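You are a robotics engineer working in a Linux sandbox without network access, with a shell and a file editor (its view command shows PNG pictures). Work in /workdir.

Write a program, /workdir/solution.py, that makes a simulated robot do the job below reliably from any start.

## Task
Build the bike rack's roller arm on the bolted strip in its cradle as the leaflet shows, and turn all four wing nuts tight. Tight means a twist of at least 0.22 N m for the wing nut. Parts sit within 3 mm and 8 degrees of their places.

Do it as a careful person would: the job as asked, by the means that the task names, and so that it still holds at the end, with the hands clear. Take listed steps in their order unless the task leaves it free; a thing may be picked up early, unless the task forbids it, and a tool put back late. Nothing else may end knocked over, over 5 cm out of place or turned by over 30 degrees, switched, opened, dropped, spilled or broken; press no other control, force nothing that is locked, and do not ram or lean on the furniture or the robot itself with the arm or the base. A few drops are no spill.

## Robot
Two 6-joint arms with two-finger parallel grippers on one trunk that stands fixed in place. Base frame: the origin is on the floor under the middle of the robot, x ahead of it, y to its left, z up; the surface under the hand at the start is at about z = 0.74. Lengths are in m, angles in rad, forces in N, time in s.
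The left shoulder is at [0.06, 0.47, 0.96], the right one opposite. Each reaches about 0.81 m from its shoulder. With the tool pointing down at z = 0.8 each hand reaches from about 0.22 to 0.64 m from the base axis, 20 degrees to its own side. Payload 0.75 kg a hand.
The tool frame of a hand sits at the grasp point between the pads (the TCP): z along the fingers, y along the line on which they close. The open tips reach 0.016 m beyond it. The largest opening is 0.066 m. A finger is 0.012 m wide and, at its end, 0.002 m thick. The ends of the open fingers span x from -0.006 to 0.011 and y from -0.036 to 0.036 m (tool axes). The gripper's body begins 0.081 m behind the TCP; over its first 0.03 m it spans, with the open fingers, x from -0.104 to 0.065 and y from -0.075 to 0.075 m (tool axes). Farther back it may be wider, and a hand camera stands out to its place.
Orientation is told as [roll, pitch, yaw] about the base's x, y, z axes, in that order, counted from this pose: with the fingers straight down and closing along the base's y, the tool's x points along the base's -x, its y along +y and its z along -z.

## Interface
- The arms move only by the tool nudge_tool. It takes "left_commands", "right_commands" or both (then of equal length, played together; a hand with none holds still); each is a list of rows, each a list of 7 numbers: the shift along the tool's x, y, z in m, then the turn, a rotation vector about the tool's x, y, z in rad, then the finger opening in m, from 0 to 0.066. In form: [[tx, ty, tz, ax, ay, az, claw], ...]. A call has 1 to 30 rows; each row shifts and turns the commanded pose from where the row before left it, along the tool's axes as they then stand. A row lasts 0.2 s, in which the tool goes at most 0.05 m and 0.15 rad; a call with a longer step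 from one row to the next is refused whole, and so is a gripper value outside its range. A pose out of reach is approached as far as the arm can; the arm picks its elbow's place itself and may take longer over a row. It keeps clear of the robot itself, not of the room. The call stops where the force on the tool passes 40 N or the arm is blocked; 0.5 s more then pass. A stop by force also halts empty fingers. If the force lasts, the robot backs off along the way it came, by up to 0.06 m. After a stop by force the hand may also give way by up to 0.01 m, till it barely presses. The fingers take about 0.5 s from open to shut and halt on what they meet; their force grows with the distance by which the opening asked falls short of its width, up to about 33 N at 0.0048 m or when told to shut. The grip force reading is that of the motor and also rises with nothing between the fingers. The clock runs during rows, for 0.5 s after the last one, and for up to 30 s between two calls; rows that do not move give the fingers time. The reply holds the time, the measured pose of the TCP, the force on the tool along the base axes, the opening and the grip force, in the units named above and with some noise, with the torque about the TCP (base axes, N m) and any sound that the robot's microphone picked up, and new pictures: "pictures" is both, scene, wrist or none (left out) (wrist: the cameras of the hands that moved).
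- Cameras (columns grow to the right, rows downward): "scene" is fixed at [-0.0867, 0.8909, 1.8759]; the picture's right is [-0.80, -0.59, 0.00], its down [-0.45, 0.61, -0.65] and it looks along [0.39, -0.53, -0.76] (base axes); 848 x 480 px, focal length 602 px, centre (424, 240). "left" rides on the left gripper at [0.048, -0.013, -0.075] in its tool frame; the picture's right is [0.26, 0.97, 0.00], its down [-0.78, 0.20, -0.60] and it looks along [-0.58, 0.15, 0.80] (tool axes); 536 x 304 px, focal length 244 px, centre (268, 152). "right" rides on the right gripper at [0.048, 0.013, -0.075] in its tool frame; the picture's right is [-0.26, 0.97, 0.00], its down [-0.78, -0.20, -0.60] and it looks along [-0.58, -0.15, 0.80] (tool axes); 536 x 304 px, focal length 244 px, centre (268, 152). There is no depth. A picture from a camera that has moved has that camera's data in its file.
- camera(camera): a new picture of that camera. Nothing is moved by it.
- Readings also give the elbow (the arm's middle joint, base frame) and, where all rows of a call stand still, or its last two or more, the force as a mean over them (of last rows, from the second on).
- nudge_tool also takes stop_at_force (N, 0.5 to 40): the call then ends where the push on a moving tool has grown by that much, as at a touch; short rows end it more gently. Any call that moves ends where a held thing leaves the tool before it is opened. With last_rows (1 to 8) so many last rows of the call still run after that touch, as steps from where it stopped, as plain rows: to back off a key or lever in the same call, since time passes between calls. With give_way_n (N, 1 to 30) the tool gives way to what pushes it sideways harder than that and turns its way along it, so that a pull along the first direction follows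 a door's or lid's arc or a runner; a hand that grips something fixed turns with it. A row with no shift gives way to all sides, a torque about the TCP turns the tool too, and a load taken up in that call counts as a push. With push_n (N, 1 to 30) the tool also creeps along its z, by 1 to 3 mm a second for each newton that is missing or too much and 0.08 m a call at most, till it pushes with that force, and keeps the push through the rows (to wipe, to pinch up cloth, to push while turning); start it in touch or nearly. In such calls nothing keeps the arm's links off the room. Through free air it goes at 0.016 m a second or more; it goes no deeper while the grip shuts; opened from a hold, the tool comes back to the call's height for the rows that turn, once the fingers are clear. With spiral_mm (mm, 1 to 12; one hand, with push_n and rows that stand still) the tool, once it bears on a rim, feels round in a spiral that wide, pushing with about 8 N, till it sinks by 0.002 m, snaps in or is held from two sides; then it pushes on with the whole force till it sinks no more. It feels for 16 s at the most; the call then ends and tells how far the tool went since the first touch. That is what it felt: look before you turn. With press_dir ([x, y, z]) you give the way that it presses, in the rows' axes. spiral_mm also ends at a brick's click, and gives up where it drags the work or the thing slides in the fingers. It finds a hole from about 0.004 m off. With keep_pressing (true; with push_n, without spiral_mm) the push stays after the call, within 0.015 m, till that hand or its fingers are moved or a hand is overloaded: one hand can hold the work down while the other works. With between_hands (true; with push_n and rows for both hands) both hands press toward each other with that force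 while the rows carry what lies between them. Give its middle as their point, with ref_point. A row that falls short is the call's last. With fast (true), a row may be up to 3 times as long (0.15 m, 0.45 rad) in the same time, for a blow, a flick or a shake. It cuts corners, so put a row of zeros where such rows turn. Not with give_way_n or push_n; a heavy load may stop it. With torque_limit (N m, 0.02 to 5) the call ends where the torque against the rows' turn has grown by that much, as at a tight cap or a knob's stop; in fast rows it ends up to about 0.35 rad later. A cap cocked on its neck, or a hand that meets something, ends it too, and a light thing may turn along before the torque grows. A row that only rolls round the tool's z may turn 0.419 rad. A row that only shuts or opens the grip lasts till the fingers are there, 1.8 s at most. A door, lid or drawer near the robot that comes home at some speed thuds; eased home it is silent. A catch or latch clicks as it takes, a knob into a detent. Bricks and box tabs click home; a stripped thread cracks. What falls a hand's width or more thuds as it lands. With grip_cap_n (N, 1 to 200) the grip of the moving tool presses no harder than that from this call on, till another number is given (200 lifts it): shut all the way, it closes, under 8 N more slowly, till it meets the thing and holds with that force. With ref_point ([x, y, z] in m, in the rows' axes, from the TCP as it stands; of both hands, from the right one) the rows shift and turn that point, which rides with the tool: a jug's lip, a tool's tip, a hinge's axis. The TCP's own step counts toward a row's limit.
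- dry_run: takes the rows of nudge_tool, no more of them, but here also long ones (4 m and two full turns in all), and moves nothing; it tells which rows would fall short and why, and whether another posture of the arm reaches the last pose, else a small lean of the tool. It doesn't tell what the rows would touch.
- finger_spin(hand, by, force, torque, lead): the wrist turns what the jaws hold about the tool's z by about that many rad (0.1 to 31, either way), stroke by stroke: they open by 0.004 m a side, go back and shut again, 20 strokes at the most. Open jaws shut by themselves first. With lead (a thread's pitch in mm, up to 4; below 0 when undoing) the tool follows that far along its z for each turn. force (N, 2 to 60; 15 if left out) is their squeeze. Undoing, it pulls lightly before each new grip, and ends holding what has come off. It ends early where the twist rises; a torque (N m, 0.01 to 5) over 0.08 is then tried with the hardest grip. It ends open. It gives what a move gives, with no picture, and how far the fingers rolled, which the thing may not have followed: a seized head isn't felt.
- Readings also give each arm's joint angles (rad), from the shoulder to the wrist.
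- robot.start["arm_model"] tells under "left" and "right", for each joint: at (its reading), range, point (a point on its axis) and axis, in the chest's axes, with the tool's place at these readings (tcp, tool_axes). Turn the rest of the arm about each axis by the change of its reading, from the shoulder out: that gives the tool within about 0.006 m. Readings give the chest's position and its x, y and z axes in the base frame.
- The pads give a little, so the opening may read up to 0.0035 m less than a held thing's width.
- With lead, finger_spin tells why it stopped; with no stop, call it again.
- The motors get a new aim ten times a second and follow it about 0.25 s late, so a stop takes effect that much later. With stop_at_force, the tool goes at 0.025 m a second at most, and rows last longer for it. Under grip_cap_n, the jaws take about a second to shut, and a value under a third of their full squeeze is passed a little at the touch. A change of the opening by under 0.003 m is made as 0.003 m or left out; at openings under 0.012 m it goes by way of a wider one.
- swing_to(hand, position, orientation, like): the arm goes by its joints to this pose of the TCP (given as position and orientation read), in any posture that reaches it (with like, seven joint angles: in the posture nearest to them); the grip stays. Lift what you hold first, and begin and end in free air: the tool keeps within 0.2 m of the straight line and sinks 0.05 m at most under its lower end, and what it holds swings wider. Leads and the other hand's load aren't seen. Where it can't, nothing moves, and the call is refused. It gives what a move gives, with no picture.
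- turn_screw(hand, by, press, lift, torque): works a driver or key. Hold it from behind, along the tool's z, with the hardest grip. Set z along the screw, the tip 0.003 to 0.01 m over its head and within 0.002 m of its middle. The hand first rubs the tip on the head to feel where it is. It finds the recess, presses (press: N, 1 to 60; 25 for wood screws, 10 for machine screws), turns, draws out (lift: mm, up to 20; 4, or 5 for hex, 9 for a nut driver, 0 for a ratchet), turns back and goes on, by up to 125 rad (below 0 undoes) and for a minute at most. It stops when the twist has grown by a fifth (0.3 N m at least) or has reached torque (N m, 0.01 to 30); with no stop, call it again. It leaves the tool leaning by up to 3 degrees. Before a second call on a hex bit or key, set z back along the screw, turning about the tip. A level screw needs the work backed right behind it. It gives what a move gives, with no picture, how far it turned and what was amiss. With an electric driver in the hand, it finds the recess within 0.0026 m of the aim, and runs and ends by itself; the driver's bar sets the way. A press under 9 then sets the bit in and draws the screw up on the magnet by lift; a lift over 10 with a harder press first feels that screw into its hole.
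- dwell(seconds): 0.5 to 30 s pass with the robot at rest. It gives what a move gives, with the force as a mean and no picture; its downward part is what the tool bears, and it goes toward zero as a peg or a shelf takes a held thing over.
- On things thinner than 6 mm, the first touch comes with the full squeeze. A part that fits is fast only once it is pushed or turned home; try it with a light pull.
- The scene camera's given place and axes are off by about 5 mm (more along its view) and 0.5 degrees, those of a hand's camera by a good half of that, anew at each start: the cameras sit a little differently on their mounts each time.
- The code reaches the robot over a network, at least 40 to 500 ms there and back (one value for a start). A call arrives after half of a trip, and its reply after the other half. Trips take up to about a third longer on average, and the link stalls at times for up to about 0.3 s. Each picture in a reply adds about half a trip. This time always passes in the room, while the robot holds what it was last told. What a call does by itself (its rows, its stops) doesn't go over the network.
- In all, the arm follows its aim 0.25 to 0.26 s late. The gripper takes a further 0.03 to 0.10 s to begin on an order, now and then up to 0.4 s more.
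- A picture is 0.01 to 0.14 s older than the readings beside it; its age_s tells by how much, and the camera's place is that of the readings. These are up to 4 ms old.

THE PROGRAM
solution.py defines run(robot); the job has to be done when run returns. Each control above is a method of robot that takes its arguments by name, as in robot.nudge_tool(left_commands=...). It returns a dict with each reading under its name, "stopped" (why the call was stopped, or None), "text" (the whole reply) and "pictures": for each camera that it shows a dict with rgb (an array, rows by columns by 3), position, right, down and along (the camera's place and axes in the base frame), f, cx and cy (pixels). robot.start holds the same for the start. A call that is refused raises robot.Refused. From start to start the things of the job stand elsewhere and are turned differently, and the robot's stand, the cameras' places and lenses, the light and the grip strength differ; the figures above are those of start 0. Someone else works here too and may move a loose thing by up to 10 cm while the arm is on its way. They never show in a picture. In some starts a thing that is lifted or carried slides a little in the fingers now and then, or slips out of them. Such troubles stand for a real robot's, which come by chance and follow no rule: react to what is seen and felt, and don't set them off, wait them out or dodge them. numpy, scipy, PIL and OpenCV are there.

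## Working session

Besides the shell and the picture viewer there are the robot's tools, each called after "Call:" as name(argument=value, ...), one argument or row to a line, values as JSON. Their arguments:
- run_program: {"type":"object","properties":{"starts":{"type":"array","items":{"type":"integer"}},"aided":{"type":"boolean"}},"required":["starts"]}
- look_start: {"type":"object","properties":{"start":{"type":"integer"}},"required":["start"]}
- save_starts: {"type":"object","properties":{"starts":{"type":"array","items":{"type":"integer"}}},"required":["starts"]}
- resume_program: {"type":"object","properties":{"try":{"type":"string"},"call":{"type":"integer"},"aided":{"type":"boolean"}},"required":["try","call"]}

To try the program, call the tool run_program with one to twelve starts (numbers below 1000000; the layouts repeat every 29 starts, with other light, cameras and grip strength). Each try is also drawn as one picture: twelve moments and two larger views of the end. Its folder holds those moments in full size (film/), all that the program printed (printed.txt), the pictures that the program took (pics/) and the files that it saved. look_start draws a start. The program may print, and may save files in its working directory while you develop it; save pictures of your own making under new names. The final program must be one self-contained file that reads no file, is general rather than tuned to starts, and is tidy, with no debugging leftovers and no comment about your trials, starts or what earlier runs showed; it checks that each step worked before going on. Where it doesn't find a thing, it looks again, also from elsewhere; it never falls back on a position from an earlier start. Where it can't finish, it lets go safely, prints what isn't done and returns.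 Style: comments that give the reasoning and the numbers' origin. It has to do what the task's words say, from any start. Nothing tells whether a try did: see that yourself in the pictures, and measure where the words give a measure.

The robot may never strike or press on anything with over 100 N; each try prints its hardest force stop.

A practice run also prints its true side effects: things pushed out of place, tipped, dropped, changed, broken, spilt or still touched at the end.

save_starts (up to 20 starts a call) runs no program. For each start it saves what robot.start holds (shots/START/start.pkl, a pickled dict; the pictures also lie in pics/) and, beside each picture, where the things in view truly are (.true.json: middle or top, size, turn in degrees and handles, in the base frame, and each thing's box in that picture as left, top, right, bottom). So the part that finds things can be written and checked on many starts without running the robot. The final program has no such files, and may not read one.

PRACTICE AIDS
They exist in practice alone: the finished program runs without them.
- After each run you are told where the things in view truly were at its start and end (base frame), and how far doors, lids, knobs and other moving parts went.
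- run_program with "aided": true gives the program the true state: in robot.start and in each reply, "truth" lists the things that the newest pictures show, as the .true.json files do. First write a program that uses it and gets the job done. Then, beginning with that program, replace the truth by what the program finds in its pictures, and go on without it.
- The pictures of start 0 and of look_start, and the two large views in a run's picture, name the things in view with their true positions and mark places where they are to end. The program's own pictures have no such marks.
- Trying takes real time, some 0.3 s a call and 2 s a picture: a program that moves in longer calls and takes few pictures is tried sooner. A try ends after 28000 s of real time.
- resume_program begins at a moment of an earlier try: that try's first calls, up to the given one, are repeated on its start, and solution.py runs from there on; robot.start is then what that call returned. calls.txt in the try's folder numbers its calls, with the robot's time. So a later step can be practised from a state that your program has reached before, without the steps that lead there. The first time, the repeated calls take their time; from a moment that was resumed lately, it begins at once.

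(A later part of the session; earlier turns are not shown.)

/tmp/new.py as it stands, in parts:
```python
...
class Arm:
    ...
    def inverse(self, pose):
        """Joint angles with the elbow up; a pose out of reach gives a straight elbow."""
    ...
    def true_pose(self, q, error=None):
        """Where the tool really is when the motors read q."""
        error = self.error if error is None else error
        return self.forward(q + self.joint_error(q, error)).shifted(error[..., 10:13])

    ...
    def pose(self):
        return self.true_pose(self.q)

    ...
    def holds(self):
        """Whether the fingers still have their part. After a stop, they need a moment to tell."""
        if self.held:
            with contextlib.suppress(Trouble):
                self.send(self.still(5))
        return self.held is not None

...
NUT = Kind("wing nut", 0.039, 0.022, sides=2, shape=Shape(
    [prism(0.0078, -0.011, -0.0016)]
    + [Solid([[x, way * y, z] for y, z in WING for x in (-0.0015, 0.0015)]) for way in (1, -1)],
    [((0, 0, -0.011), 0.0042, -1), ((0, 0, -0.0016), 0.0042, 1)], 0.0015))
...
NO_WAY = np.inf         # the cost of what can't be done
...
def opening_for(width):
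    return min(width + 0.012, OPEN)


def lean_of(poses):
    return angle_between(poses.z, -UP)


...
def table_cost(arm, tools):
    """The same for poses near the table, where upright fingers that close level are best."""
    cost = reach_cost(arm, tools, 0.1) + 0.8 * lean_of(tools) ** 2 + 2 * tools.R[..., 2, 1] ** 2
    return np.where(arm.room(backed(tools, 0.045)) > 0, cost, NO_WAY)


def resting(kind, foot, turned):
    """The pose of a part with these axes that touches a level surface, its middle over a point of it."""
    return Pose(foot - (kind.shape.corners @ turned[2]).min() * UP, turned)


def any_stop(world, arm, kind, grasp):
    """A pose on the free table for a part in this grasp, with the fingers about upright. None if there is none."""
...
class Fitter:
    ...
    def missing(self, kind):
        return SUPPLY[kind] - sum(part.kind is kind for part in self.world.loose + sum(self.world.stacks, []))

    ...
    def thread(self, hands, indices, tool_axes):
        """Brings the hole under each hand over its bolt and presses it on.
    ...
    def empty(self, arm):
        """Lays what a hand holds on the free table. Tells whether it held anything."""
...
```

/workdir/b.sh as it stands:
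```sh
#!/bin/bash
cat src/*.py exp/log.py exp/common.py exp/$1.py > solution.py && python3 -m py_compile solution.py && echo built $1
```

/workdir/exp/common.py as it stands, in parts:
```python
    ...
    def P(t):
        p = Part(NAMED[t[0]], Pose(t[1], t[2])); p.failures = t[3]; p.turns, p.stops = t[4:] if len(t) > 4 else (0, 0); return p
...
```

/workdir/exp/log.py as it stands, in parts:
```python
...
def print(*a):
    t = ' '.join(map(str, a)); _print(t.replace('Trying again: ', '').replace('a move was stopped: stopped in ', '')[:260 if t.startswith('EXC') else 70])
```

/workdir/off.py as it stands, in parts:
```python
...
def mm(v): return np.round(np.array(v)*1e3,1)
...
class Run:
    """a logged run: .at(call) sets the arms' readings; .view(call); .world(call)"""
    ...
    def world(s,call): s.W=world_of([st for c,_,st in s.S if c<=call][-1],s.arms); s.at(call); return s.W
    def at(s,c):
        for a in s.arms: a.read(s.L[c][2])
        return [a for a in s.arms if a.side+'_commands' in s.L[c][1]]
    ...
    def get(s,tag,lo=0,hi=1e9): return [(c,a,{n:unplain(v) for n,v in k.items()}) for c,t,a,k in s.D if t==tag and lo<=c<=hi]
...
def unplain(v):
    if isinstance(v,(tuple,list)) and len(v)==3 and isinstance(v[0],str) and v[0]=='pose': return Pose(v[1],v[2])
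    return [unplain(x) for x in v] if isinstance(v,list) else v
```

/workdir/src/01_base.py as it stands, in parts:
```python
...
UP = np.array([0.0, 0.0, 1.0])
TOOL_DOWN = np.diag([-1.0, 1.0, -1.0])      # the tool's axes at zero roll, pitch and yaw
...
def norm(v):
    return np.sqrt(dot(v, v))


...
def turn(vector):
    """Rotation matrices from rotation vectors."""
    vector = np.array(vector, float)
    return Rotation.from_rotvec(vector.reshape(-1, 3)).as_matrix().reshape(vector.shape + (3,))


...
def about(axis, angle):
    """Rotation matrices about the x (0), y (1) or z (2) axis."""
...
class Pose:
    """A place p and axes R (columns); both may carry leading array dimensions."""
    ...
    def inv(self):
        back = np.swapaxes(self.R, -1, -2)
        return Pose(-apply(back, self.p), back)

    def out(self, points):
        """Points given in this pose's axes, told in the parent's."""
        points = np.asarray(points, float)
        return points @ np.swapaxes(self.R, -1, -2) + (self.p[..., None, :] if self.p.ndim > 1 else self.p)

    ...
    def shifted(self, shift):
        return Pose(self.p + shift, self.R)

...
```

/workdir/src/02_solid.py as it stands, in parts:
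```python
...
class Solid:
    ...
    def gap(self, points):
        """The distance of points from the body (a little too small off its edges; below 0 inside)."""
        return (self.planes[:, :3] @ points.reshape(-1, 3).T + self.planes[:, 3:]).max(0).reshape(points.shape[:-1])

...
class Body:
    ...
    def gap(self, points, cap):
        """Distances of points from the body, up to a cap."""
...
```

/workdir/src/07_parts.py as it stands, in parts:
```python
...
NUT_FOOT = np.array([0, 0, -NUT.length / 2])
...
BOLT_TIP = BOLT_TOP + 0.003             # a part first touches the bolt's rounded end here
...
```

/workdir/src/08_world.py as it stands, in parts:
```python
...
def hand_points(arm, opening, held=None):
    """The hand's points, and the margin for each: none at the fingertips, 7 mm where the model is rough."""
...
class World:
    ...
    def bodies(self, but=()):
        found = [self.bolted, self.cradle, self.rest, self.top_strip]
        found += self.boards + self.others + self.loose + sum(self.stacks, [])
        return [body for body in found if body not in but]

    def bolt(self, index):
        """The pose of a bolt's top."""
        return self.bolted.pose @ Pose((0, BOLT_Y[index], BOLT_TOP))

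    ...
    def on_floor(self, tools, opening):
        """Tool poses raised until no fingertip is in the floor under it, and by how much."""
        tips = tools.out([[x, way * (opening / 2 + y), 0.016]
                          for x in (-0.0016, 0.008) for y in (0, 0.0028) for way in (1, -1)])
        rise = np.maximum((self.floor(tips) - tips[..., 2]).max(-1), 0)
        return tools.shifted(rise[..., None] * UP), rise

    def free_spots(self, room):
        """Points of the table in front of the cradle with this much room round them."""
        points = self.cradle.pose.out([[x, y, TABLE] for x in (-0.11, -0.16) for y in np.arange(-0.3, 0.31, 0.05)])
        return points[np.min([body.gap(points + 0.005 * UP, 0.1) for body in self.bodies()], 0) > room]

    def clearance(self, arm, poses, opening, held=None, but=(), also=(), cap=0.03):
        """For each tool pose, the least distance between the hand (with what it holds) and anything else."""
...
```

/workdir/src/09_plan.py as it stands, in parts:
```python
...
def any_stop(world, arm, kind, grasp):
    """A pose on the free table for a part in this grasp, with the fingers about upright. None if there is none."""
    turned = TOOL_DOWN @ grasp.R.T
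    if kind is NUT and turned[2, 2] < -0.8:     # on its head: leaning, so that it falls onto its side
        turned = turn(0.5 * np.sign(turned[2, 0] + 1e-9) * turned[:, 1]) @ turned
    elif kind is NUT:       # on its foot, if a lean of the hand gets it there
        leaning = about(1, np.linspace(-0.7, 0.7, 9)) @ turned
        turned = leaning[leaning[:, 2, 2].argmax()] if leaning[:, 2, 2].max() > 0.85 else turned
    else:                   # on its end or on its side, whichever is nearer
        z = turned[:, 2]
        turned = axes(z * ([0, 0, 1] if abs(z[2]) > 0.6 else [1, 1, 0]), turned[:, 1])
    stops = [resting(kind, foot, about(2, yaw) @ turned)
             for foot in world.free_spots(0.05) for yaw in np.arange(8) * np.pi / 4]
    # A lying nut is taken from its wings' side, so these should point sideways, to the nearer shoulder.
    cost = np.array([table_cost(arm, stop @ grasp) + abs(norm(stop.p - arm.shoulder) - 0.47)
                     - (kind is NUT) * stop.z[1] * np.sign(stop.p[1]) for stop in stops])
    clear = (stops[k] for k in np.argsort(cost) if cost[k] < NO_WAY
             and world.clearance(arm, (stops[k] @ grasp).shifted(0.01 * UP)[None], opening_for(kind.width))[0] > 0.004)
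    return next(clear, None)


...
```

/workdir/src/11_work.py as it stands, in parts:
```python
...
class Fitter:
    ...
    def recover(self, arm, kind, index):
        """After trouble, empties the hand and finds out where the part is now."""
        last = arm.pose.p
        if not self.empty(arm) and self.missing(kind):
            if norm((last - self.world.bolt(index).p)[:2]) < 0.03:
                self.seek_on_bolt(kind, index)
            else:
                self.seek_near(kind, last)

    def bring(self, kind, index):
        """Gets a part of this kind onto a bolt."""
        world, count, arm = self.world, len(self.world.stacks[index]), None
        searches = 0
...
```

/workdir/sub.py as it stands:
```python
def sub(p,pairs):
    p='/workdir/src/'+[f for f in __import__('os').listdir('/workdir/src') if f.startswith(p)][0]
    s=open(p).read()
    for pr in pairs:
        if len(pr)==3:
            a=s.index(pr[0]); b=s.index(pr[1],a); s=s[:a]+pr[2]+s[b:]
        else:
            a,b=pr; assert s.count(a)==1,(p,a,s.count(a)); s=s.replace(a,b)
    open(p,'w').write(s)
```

```bash
cd /workdir; cat t109.py; cat > t112.py <<'E'
from off import *
R=Run('043_start119'); W=R.world(531); a=R.arms[0]
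for c in range(530,541):
    R.at(c); rep=R.L[c][2]
    print(c,[(t['name'],mm(t['centre']).tolist(),t.get('turn_deg')) for t in rep.get('truth',[]) if 'strip' in t['name']])
R.at(535); p=a.reading
for c in (536,537):
    R.at(c-1); p=a.reading
    for r in R.L[c][1]['left_commands']:
        p=p@Pose(r[:3],turn(np.array(r[3:6])))
        tp=a.true_pose(a.inverse(p))
        pts,mar=hand_points(a,a.width); P=tp.out(pts); g=min(float(b.gap(P,0.05).min()) for b in W.bodies())
        print(c,mm(tp.p),a.inverse(p).round(2),round(g*1e3,1), mm(P[:,2].min()))
E
python3 t112.py
```

```text
# how the bolted strip and cradle truly moved
from off import *
import sys
R=Run(sys.argv[1]); last={}
for c,(n,kw,r) in enumerate(R.L):
    for t in r.get('truth',[]):
        if t['name'] in('bolted strip','arm cradle','top strip')[:int(sys.argv[2]) if len(sys.argv)>2 else 2]:
            v=np.r_[t['centre'],t['yaw']/1000,t.get('tilt',0)/1000]
            if t['name'] not in last or np.abs(v-last[t['name']]).max()>0.0025: print(c,t['name'],(v*1000).round()); last[t['name']]=v
530 [('top strip', [519.0, 31.0, 861.0], None)]
531 [('top strip', [527.0, 33.0, 863.0], None)]
532 [('top strip', [527.0, 33.0, 863.0], None)]
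533 [('top strip', [524.0, 33.0, 863.0], None)]
534 [('top strip', [523.0, 30.0, 868.0], None)]
535 [('top strip', [521.0, 26.0, 879.0], None)]
536 [('top strip', [507.0, 56.0, 868.0], None)]
537 [('top strip', [507.0, 56.0, 868.0], None), ('bolted strip', [511.0, 56.0, 830.0], None)]
538 [('top strip', [509.0, 54.0, 870.0], None)]
539 [('top strip', [516.0, 53.0, 871.0], None)]
540 [('top strip', [516.0, 52.0, 870.0], None)]
536 [498.5 269.3 936.9] [-0.54  0.2   1.87  0.52  0.62  2.21] 39.8 922.8
536 [499.  273.4 937. ] [-0.53  0.2   1.86  0.51  0.63  2.15] 39.7 922.7
536 [492.1 278.2 928.9] [-0.53  0.19  1.88  0.47  0.64  2.06] 31.0 914.0
536 [489.  280.3 926.1] [-0.52  0.19  1.88  0.44  0.65  1.96] 27.9 910.9
536 [485.8 282.3 923.4] [-0.51  0.19  1.88  0.4   0.66  1.87] 25.5 907.9
536 [482.6 284.  920.9] [-0.51  0.19  1.88  0.36  0.67  1.78] 24.5 905.0
536 [479.3 285.5 918.4] [-0.5   0.19  1.89  0.33  0.68  1.69] 25.5 902.3
536 [476.  286.8 916.1] [-0.49  0.19  1.89  0.29  0.69  1.59] 29.7 899.8
536 [472.6 287.8 913.9] [-0.48  0.19  1.89  0.25  0.7   1.5 ] 28.5 897.5
536 [469.2 288.7 911.9] [-0.48  0.19  1.89  0.22  0.71  1.41] 27.1 895.4
536 [465.8 289.3 910. ] [-0.47  0.19  1.9   0.18  0.72  1.32] 26.9 893.4
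536 [462.4 289.7 908.2] [-0.46  0.19  1.9   0.15  0.73  1.22] 26.5 891.7
536 [459.1 289.9 906.6] [-0.46  0.19  1.9   0.11  0.74  1.13] 30.5 889.9
536 [455.7 289.9 905.1] [-0.45  0.18  1.9   0.07  0.75  1.04] 34.3 888.0
536 [452.4 289.7 903.9] [-0.44  0.18  1.91  0.04  0.76  0.95] 37.6 886.4
536 [449.1 289.3 902.7] [-0.43  0.18  1.91  0.    0.77  0.86] 40.4 885.1
536 [445.8 288.7 901.8] [-0.43  0.18  1.91 -0.03  0.78  0.76] 42.4 884.0
536 [442.6 287.9 901.1] [-0.42  0.18  1.91 -0.07  0.79  0.67] 44.4 883.2
536 [439.5 287.  900.5] [-0.41  0.18  1.91 -0.11  0.8   0.58] 46.7 882.7
536 [436.5 285.9 900.1] [-0.41  0.18  1.92 -0.14  0.81  0.49] 49.4 882.5
536 [433.6 284.6 899.9] [-0.4   0.18  1.92 -0.18  0.82  0.39] 50.0 882.3
536 [430.7 283.2 899.9] [-0.39  0.18  1.92 -0.21  0.83  0.3 ] 50.0 882.2
536 [428.  281.6 900.1] [-0.38  0.18  1.92 -0.25  0.84  0.21] 50.0 882.3
536 [425.4 279.9 900.6] [-0.38  0.18  1.93 -0.29  0.85  0.12] 50.0 882.8
536 [422.9 278.1 901.2] [-0.37  0.17  1.93 -0.32  0.86  0.02] 50.0 883.6
536 [420.6 276.1 902. ] [-0.36  0.17  1.93 -0.36  0.87 -0.07] 50.0 884.6
536 [418.4 274.1 903. ] [-0.36  0.17  1.93 -0.4   0.88 -0.16] 50.0 886.0
536 [416.3 272.  904.2] [-0.35  0.17  1.94 -0.43  0.89 -0.25] 50.0 887.7
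536 [414.4 269.8 905.7] [-0.34  0.17  1.94 -0.47  0.9  -0.35] 50.0 889.2
536 [412.7 267.5 907.3] [-0.33  0.17  1.94 -0.5   0.91 -0.44] 50.0 890.9
537 [420.1 263.8 924.3] [-0.32  0.15  1.92 -0.55  0.92 -0.54] 50.0 908.0
537 [418.7 261.5 926.4] [-0.31  0.15  1.92 -0.59  0.93 -0.63] 50.0 910.2
537 [417.4 259.1 928.7] [-0.3   0.15  1.93 -0.63  0.94 -0.72] 50.0 912.7
537 [416.4 256.8 931.2] [-0.3   0.15  1.93 -0.66  0.95 -0.81] 50.0 915.4
537 [415.5 254.4 933.9] [-0.29  0.15  1.93 -0.7   0.96 -0.91] 50.0 918.4
537 [414.8 252.  936.8] [-0.28  0.14  1.93 -0.74  0.97 -1.  ] 50.0 921.7
537 [414.3 249.7 940. ] [-0.28  0.14  1.94 -0.77  0.98 -1.09] 50.0 925.3
537 [413.9 247.5 943.3] [-0.27  0.14  1.94 -0.81  0.98 -1.18] 50.0 929.1
537 [413.8 245.3 946.9] [-0.26  0.14  1.94 -0.85  0.99 -1.28] 50.0 933.1
537 [413.8 243.1 950.6] [-0.25  0.14  1.94 -0.88  1.   -1.37] 50.0 937.5
```

```bash
cd /workdir; python3 d.py 043_start113 trouble,move,cradle 738 2000 | cut -c1-220 | head -40; cat > t112.py <<'E'
from off import *
R=Run('043_start113')
c=[c for c,t,a,k in R.D if t=='trouble' and 'free place' in a[0]][0]; print(c)
W=R.world(c); print([ (cc,tag) for cc,tag,_ in R.S][-3:])
print(len(W.free_spots(0.05)), W.cradle.pose.p)
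for cc,t,a,k in R.D:
    if c-25<=cc<=c and t!='trouble': print(cc,t,a,{n:(mm(unplain(v).p) if isinstance(unplain(v),Pose) else '') for n,v in k.items()})
for a in R.arms: print(a.side,a.pose.p,a.width)
E
python3 t112.py
```

```text
738 trouble a move was stopped: stopped in row 3 (right hand): the held thing left the tool; the commanded pose is now the measured one
755 move wing nut 3 right cost=0.56 at=[0.408 -0.178 0.752]t9 stop=None tool=[0.408 -0.172 0.766]t171
829 trouble a bolt is not to be seen where it was
831 trouble there is no free place for the wing nut
833 trouble there is no free place for the wing nut
835 trouble there is no free place for the wing nut
837 trouble there is no free place for the wing nut
840 trouble there is no free place for the wing nut
844 trouble there is no free place for the wing nut
848 trouble there is no free place for the wing nut
851 trouble there is no free place for the wing nut
855 trouble there is no free place for the wing nut
857 trouble there is no free place for the wing nut
860 trouble there is no free place for the wing nut
863 trouble there is no free place for the wing nut
867 trouble there is no free place for the wing nut
871 trouble there is no free place for the wing nut
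875 trouble there is no free place for the wing nut
879 trouble there is no free place for the wing nut
883 trouble there is no free place for the wing nut
887 trouble there is no free place for the wing nut
891 trouble there is no free place for the wing nut
895 trouble there is no free place for the wing nut
899 trouble there is no free place for the wing nut
903 trouble there is no free place for the wing nut
907 trouble there is no free place for the wing nut
831
[(446, ('top strip on the bolts',)), (497, ('wing nut tight on bolt 1',)), (709, ('wing nut tight on bolt 4',))]
21 [0.5209 0.0703 0.    ]
806 arrived [] {'off': ''}
807 held ['wing nut'] {'share': '', 'count': '', 'was': array([ 3.8, -0.3, -0.9]), 'now': array([ 4.3, -0.2, -1.5])}
807 bolt [3] {'score': '', 'share': '', 'count': '', 'was': array([ 517.6, -171.2,  880. ]), 'now': array([ 517.5, -173.2,  879.7])}
807 glimpse [] {'spread': ''}
809 arrived [] {'off': ''}
810 held ['wing nut'] {'share': '', 'count': '', 'was': array([ 4.3, -0.2, -1.5]), 'now': array([ 4.4, -0.1, -1.7])}
810 bolt [3] {'score': '', 'share': '', 'count': '', 'was': array([ 517.6, -171.2,  880. ]), 'now': array([ 527.1, -186.2,  880.5])}
810 glimpse [] {'spread': ''}
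815 held ['wing nut'] {'share': '', 'count': '', 'was': array([ 4.4, -0.1, -1.7]), 'now': array([ 4.4, -0.1, -1.8])}
815 second [] {'share': '', 'off': ''}
820 before [] {'off': ''}
822 held ['wing nut'] {'share': '', 'count': '', 'was': array([ 4.4, -0.1, -1.8]), 'now': array([ 4.3, -0.1, -1.6])}
822 pressed ['wing nut'] {'depth': '', 'off': '', 'tilt': ''}
825 arrived [] {'off': ''}
826 held ['wing nut'] {'share': '', 'count': '', 'was': array([ 4.3, -0.1, -1.6]), 'now': array([ 4.4, -0.1, -1.9])}
826 bolt [3] {'score': '', 'share': '', 'count': '', 'was': array([ 517.6, -171.2,  880. ]), 'now': array([ 518.1, -171.3,  880.2])}
826 glimpse [] {'spread': ''}
828 arrived [] {'off': ''}
829 held ['wing nut'] {'share': '', 'count': '', 'was': array([ 4.4, -0.1, -1.9]), 'now': array([ 4.1, -0.1, -1.5])}
829 bolt [3] {'score': '', 'share': '', 'count': '', 'was': array([ 517.6, -171.2,  880. ]), 'now': array([ 516.9, -171.4,  879.9])}
829 glimpse [] {'spread': ''}
left [0.2463 0.4518 1.0491] 0.0267
right [ 0.553  -0.1498  0.9305] 0.0347
```

```bash
cd /workdir; cat > t112.py <<'E'
from off import *
R=Run('043_start113')
W=R.world(831); a=R.arms[1]
c,_,k=R.get('held',829,829)[-1]; hp=k['now']; print(hp.p,hp.R.round(2))
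grasp=hp.inv(); kind=NUT; arm=a; world=W
turned = TOOL_DOWN @ grasp.R.T
print(turned.round(2))
leaning = about(1, np.linspace(-0.7, 0.7, 9)) @ turned
print(leaning[:,2,2].round(2))
turned = leaning[leaning[:, 2, 2].argmax()] if leaning[:, 2, 2].max() > 0.85 else turned
stops = [resting(kind, foot, about(2, yaw) @ turned) for foot in world.free_spots(0.05) for yaw in np.arange(8) * np.pi / 4]
cost = np.array([table_cost(arm, stop @ grasp) for stop in stops]); print(np.isfinite(cost).sum())
cl=[world.clearance(arm, (stops[k] @ grasp).shifted(0.01 * UP)[None], opening_for(kind.width))[0] for k in np.where(np.isfinite(cost))[0]]
print(mm(cl)); print(lean_of(stops[0]@grasp))
E
python3 t112.py
```

```text
[ 0.0041 -0.0001 -0.0015] [[-0.99 -0.01 -0.1 ]
 [-0.02  1.    0.05]
 [ 0.1   0.05 -0.99]]
[[ 0.99  0.01  0.1 ]
 [-0.02  1.    0.05]
 [-0.1  -0.05  0.99]]
[0.82 0.91 0.97 1.   0.99 0.96 0.9  0.81 0.7 ]
56
[-3.1  2.1  3.8  3.6  3.8  3.8  3.8 -3.4  2.1  3.8  3.6  3.8  3.8  0.7 -3.4  2.1  3.8  3.6  3.8  3.8  0.7 -3.4  2.1  3.8  3.6  3.8  0.7 -3.4  2.1  3.8  3.8  3.8  3.8  3.8  3.8  3.8  3.8
  3.8  3.8  3.8  3.8  3.8  3.8  3.8  3.8  3.8  3.8  3.8  3.8  3.8  3.8  3.8  3.8  3.8  3.8  3.8]
0.1750000000113123
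```

```bash
cd /workdir; cp -r src bak/src_1720; python3 - <<'E'
from sub import sub
sub('09',[("""    clear = (stops[k] for k in np.argsort(cost) if cost[k] < NO_WAY
             and world.clearance(arm, (stops[k] @ grasp).shifted(0.01 * UP)[None], opening_for(kind.width))[0] > 0.004)
    return next(clear, None)
""","""    opening = opening_for(kind.width)
    for k in np.argsort(cost)[:(cost < NO_WAY).sum()]:
        tool = world.on_floor(stops[k] @ grasp, opening)[0]
        if world.clearance(arm, tool.shifted(0.01 * UP)[None], opening)[0] > 0.004:
            return stops[k]
    return None
""")])
sub('11',[("""        last = arm.pose.p
        if not self.empty(arm) and self.missing(kind):
            if norm((last - self.world.bolt(index).p)[:2]) < 0.03:
""","""        last = arm.pose.p
        at_bolt = norm((last - self.world.bolt(index).p)[:2]) < 0.03
        # A nut that spins out from between the pads as it is pressed has taken the thread.
        # Fingers that have closed on its hub or on a wing would lift the whole work by it.
        if at_bolt and kind is NUT and arm.held and arm.width < 0.025:
            if (arm.pose @ arm.held.pose).out(NUT_FOOT)[2] < BOLT_TIP:
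                arm.held = None
        if not self.empty(arm) and self.missing(kind):
            if at_bolt:
""")])
E
grep -n "NUT_FOOT\b" src/0*.py | head; sed -n 1,60p src/07_parts.py; ./b.sh full; cat exp/full.py; cat exp/common.py | head -60
```

```text
src/07_parts.py:22:NUT_FOOT = np.array([0, 0, -NUT.length / 2])


# ---------------------------------------------------------------- the parts

class Kind:
    """A kind of part, with its hole along z and its origin in the middle. `width` is what the fingers span.
    The sizes are those measured in close pictures; `bevel` is what its rounded edges take off the visible length."""

    def __init__(self, name, width, length, sides=24, bevel=0.0006, shape=None):
        self.name, self.width, self.length, self.sides = name, width, length, sides
        end = length / 2 - bevel
        self.shape = shape or Shape([prism(width / 2, -end, end, sides)],
                                    [((0, 0, way * length / 2), 0.0043, way) for way in (1, -1)], 0.003)
        self.skin = np.vstack([solid.skin(0.008) for solid in self.shape.solids])


WING = np.array([(7.0, -8.8), (10.7, -8.7), (19.5, 1.7), (19.0, 8.2), (15.7, 10.2), (11.3, 8.0), (6.7, -1.0)]) / 1000
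NUT = Kind("wing nut", 0.039, 0.022, sides=2, shape=Shape(
    [prism(0.0078, -0.011, -0.0016)]
    + [Solid([[x, way * y, z] for y, z in WING for x in (-0.0015, 0.0015)]) for way in (1, -1)],
    [((0, 0, -0.011), 0.0042, -1), ((0, 0, -0.0016), 0.0042, 1)], 0.0015))
NUT_FOOT = np.array([0, 0, -NUT.length / 2])
WASHER = Kind("washer", 0.024, 0.005)
ROLLER = Kind("roller", 0.035, 0.06)
PULLEY = Kind("pulley", 0.05, 0.014)
SHORT = Kind("short spacer", 0.0353, 0.028, sides=8, bevel=0.0003)
LONG = Kind("long spacer", 0.0353, 0.071, sides=8, bevel=0.0003)

BOLT_TIP = BOLT_TOP + 0.003             # a part first touches the bolt's rounded end here
STRIP_SEEN = np.outer(STRIP / 2 + [0.0004, 0.0004, 0], (-1, 1))      # the bright wood seems a little larger than it is


def strip_shape(origin, within=np.inf):
    """The top strip, with its origin this far along it."""
    return Shape([box(STRIP_SEEN[0], STRIP_SEEN[1] - origin, STRIP_SEEN[2])],
                 [((0, y - origin, way * STRIP[2] / 2), 0.0043, way) for y in BOLT_Y for way in (1, -1)], 0.004, within)


STRIP_SHAPE = strip_shape(0)
# Each hand deals with its own end of the top strip, as a part whose origin is in the end hole.
STRIP_ENDS = {index: Kind("top strip", STRIP[0], STRIP[2], shape=strip_shape(BOLT_Y[index], 0.16)) for index in (0, 3)}


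def bolt_solid(foot, y=0.0):
    """A bolt with its chamfered end; the origin is the top of its full width."""
    ring = heading(np.arange(24) * np.pi / 12)
    return Solid(np.vstack([radius * ring + (0, y, z)
                            for radius, z in ((0.0039, foot), (0.0039, 0), (0.0031, 0.0016))]))


def bolt_site(index, strip_top):
    """One bolt with the strip that it stands out of."""
    foot = strip_top - BOLT_TOP
    strip = box(STRIP_SEEN[0], STRIP_SEEN[1] - BOLT_Y[index], (foot - STRIP[2], foot))
    bolts = [bolt_solid(foot, y - BOLT_Y[index]) for y in BOLT_Y]
    return Shape([strip] + bolts, [((0, y - BOLT_Y[index], foot), 0.0048, 1) for y in BOLT_Y],
                 [0.005] + [0.002 if k == index else 0.005 for k in range(4)], within=0.19)


BUILT_TOP = STRIP_TOP + LONG.length + STRIP[2]          # the top strip's upper face, once it is on
built full
def main(robot): _run(robot)
NAMED = {k.name: k for k in GRASPS}
def state_of(w):
    P = lambda p: (p.kind.name, p.pose.p, p.pose.R, p.failures, p.turns, p.stops)
    return dict(cradle=(w.cradle.pose.p, w.cradle.pose.R), places=w.bench.places.copy(), bleed=w.bench.bleed.copy(), errors=[a.error.copy() for a in w.arms], loose=[P(p) for p in w.loose],
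                stacks=[[P(p) for p in s] for s in w.stacks], top=(w.top_strip.pose.p, w.top_strip.pose.R), leaflet=(w.others[1].pose.p, w.others[1].pose.R),
                strip_on=w.strip_on, opening=[a.opening for a in w.arms], mounts=[(a.mount.p, a.mount.R) for a in w.arms],
                held=[P(a.held) if a.held and hasattr(a.held, 'kind') else None for a in w.arms])
def world_of(S, arms):
    def P(t):
        p = Part(NAMED[t[0]], Pose(t[1], t[2])); p.failures = t[3]; p.turns, p.stops = t[4:] if len(t) > 4 else (0, 0); return p
    for a, e, o, m, h in zip(arms, S['errors'], S['opening'], S['mounts'], S['held']): a.error = e; a.opening = o; a.mount = Pose(*m); a.held = P(h) if h else None
    B = Bench(arms); B.ends = True; B.places = S['places']; B.bleed = S['bleed']; w = World(arms, B)
    w.loose = [P(t) for t in S['loose']]; w.stacks = [[P(t) for t in s] for s in S['stacks']]
    w.top_strip.pose = Pose(*S['top']); w.others.append(Body(LEAFLET_SHAPE, Pose(*S['leaflet']))); w.strip_on = S['strip_on']
    if 'cradle' in S: w.cradle.pose = w.bolted.pose = Pose(*S['cradle'])
    return w
def restore(robot, run, call):
    """call: index in that run's own log"""
    S = [s for c, _, s in pickle.load(open('/workdir/runs/%s/dbg.pkl' % run, 'rb'))[1] if c == call or call < 0][-1]
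    st = pickle.load(open('/workdir/runs/%s/log.pkl' % run, 'rb'))[0][2]
    now = robot.start; robot.start = st
    arms = [Arm(robot, s) for s in ('left', 'right')]; robot.start = now
    for a in arms: a.read(now)
    return world_of(S, arms)
def mm(v): return np.round(np.array(v) * 1e3, 1)
def resumed(robot, prefix):
    """the world of the original run (prefix*) that this resumed run goes on from"""
    import glob
    for d in sorted(glob.glob('/workdir/runs/%s*' % prefix)):
        times = {int(l.split()[0]): float(l.split()[1]) for l in open(d + '/calls.txt')}
        for c, name, _ in pickle.load(open(d + '/dbg.pkl', 'rb'))[1]:
            if abs(times.get(c, -9) - robot.start['time_s']) < .11: return restore(robot, d.split('/')[-1], c)
```

```bash
cd /workdir; python3 - <<'E'
from sub import sub
sub('11',[("""        if at_bolt and kind is NUT and arm.held and arm.width < 0.025:
""","""        if at_bolt and kind is NUT and arm.holds() and arm.width < 0.03:
""")])
E
./b.sh full; cat exp/log.py; python3 - <<'E'
from off import *
R=Run('043_start113')
W=R.world(831); a=R.arms[1]
c,_,k=R.get('held',829,829)[-1]; print(any_stop(W,a,NUT,k['now'].inv()).p)
for name,c0,side,idx in (('043_start113',738,1,3),('043_start115',699,1,3),('043_start122',894,1,3),('043_start119',531,0,0)):
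    R=Run(name); W=R.world(c0); a=R.arms[side]; hp=R.get('held',c0-8,c0)[-1][2]['now']
    print(name, mm(norm((a.pose.p-W.bolt(idx).p)[:2])), mm((a.pose@hp).out(NUT_FOOT)[2]-BOLT_TIP))
E
df -h /workdir | tail -1; du -sh runs
```

```text
built full


import pickle, time, traceback, sys
np.set_printoptions(precision=4, suppress=True, linewidth=200)
LOG = []; DBG = []; STATES = []
def plain(v):
    if isinstance(v, Pose): return ('pose', v.p.copy(), v.R.copy())
    if isinstance(v, (list, tuple)): return [plain(x) for x in v]
    return v
def dbg(tag, *a, **k):
    if tag == 'state': return STATES.append((len(LOG) - 1, a[1:], state_of(a[0])))
    DBG.append((len(LOG) - 1, tag, plain(a), {n: plain(v) for n, v in k.items()}))
class Logged:
    def __init__(s, robot):
        s.r = robot; s.start = robot.start; s.Refused = robot.Refused; s.f = open('log.part', 'wb'); s.note(('start', {}, robot.start))
    def note(s, e): pickle.dump(e, s.f); LOG.append(None)
    def __getattr__(s, name):
        def call(**kw):
            r = getattr(s.r, name)(**kw); s.note((name, kw, r)); return r
        return call
    def dump(s):
        s.f.close(); f = open('log.part', 'rb'); pickle.dump([pickle.load(f) for _ in LOG], open('log.pkl', 'wb')); __import__('os').remove('log.part')
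        pickle.dump((DBG, STATES), open('dbg.pkl', 'wb'))
_run = globals().get('run')
def run(robot):
    robot = Logged(robot)
    try: main(robot)
    except Exception as e: print("EXC", repr(e)[:150], [(f.name, f.lineno) for f in traceback.extract_tb(e.__traceback__)][3:])
    finally: robot.dump()
_print = print
def print(*a):
    t = ' '.join(map(str, a)); _print(t.replace('Trying again: ', '').replace('a move was stopped: stopped in ', '')[:260 if t.startswith('EXC') else 70])
[ 0.3582 -0.1276  0.7517]
043_start113 6.5 -12.8
043_start115 9.8 -12.5
043_start122 0.7 -7.4
043_start119 11.4 -8.5
/dev/vda        252G   17G   65G  20% /
15G	runs
```

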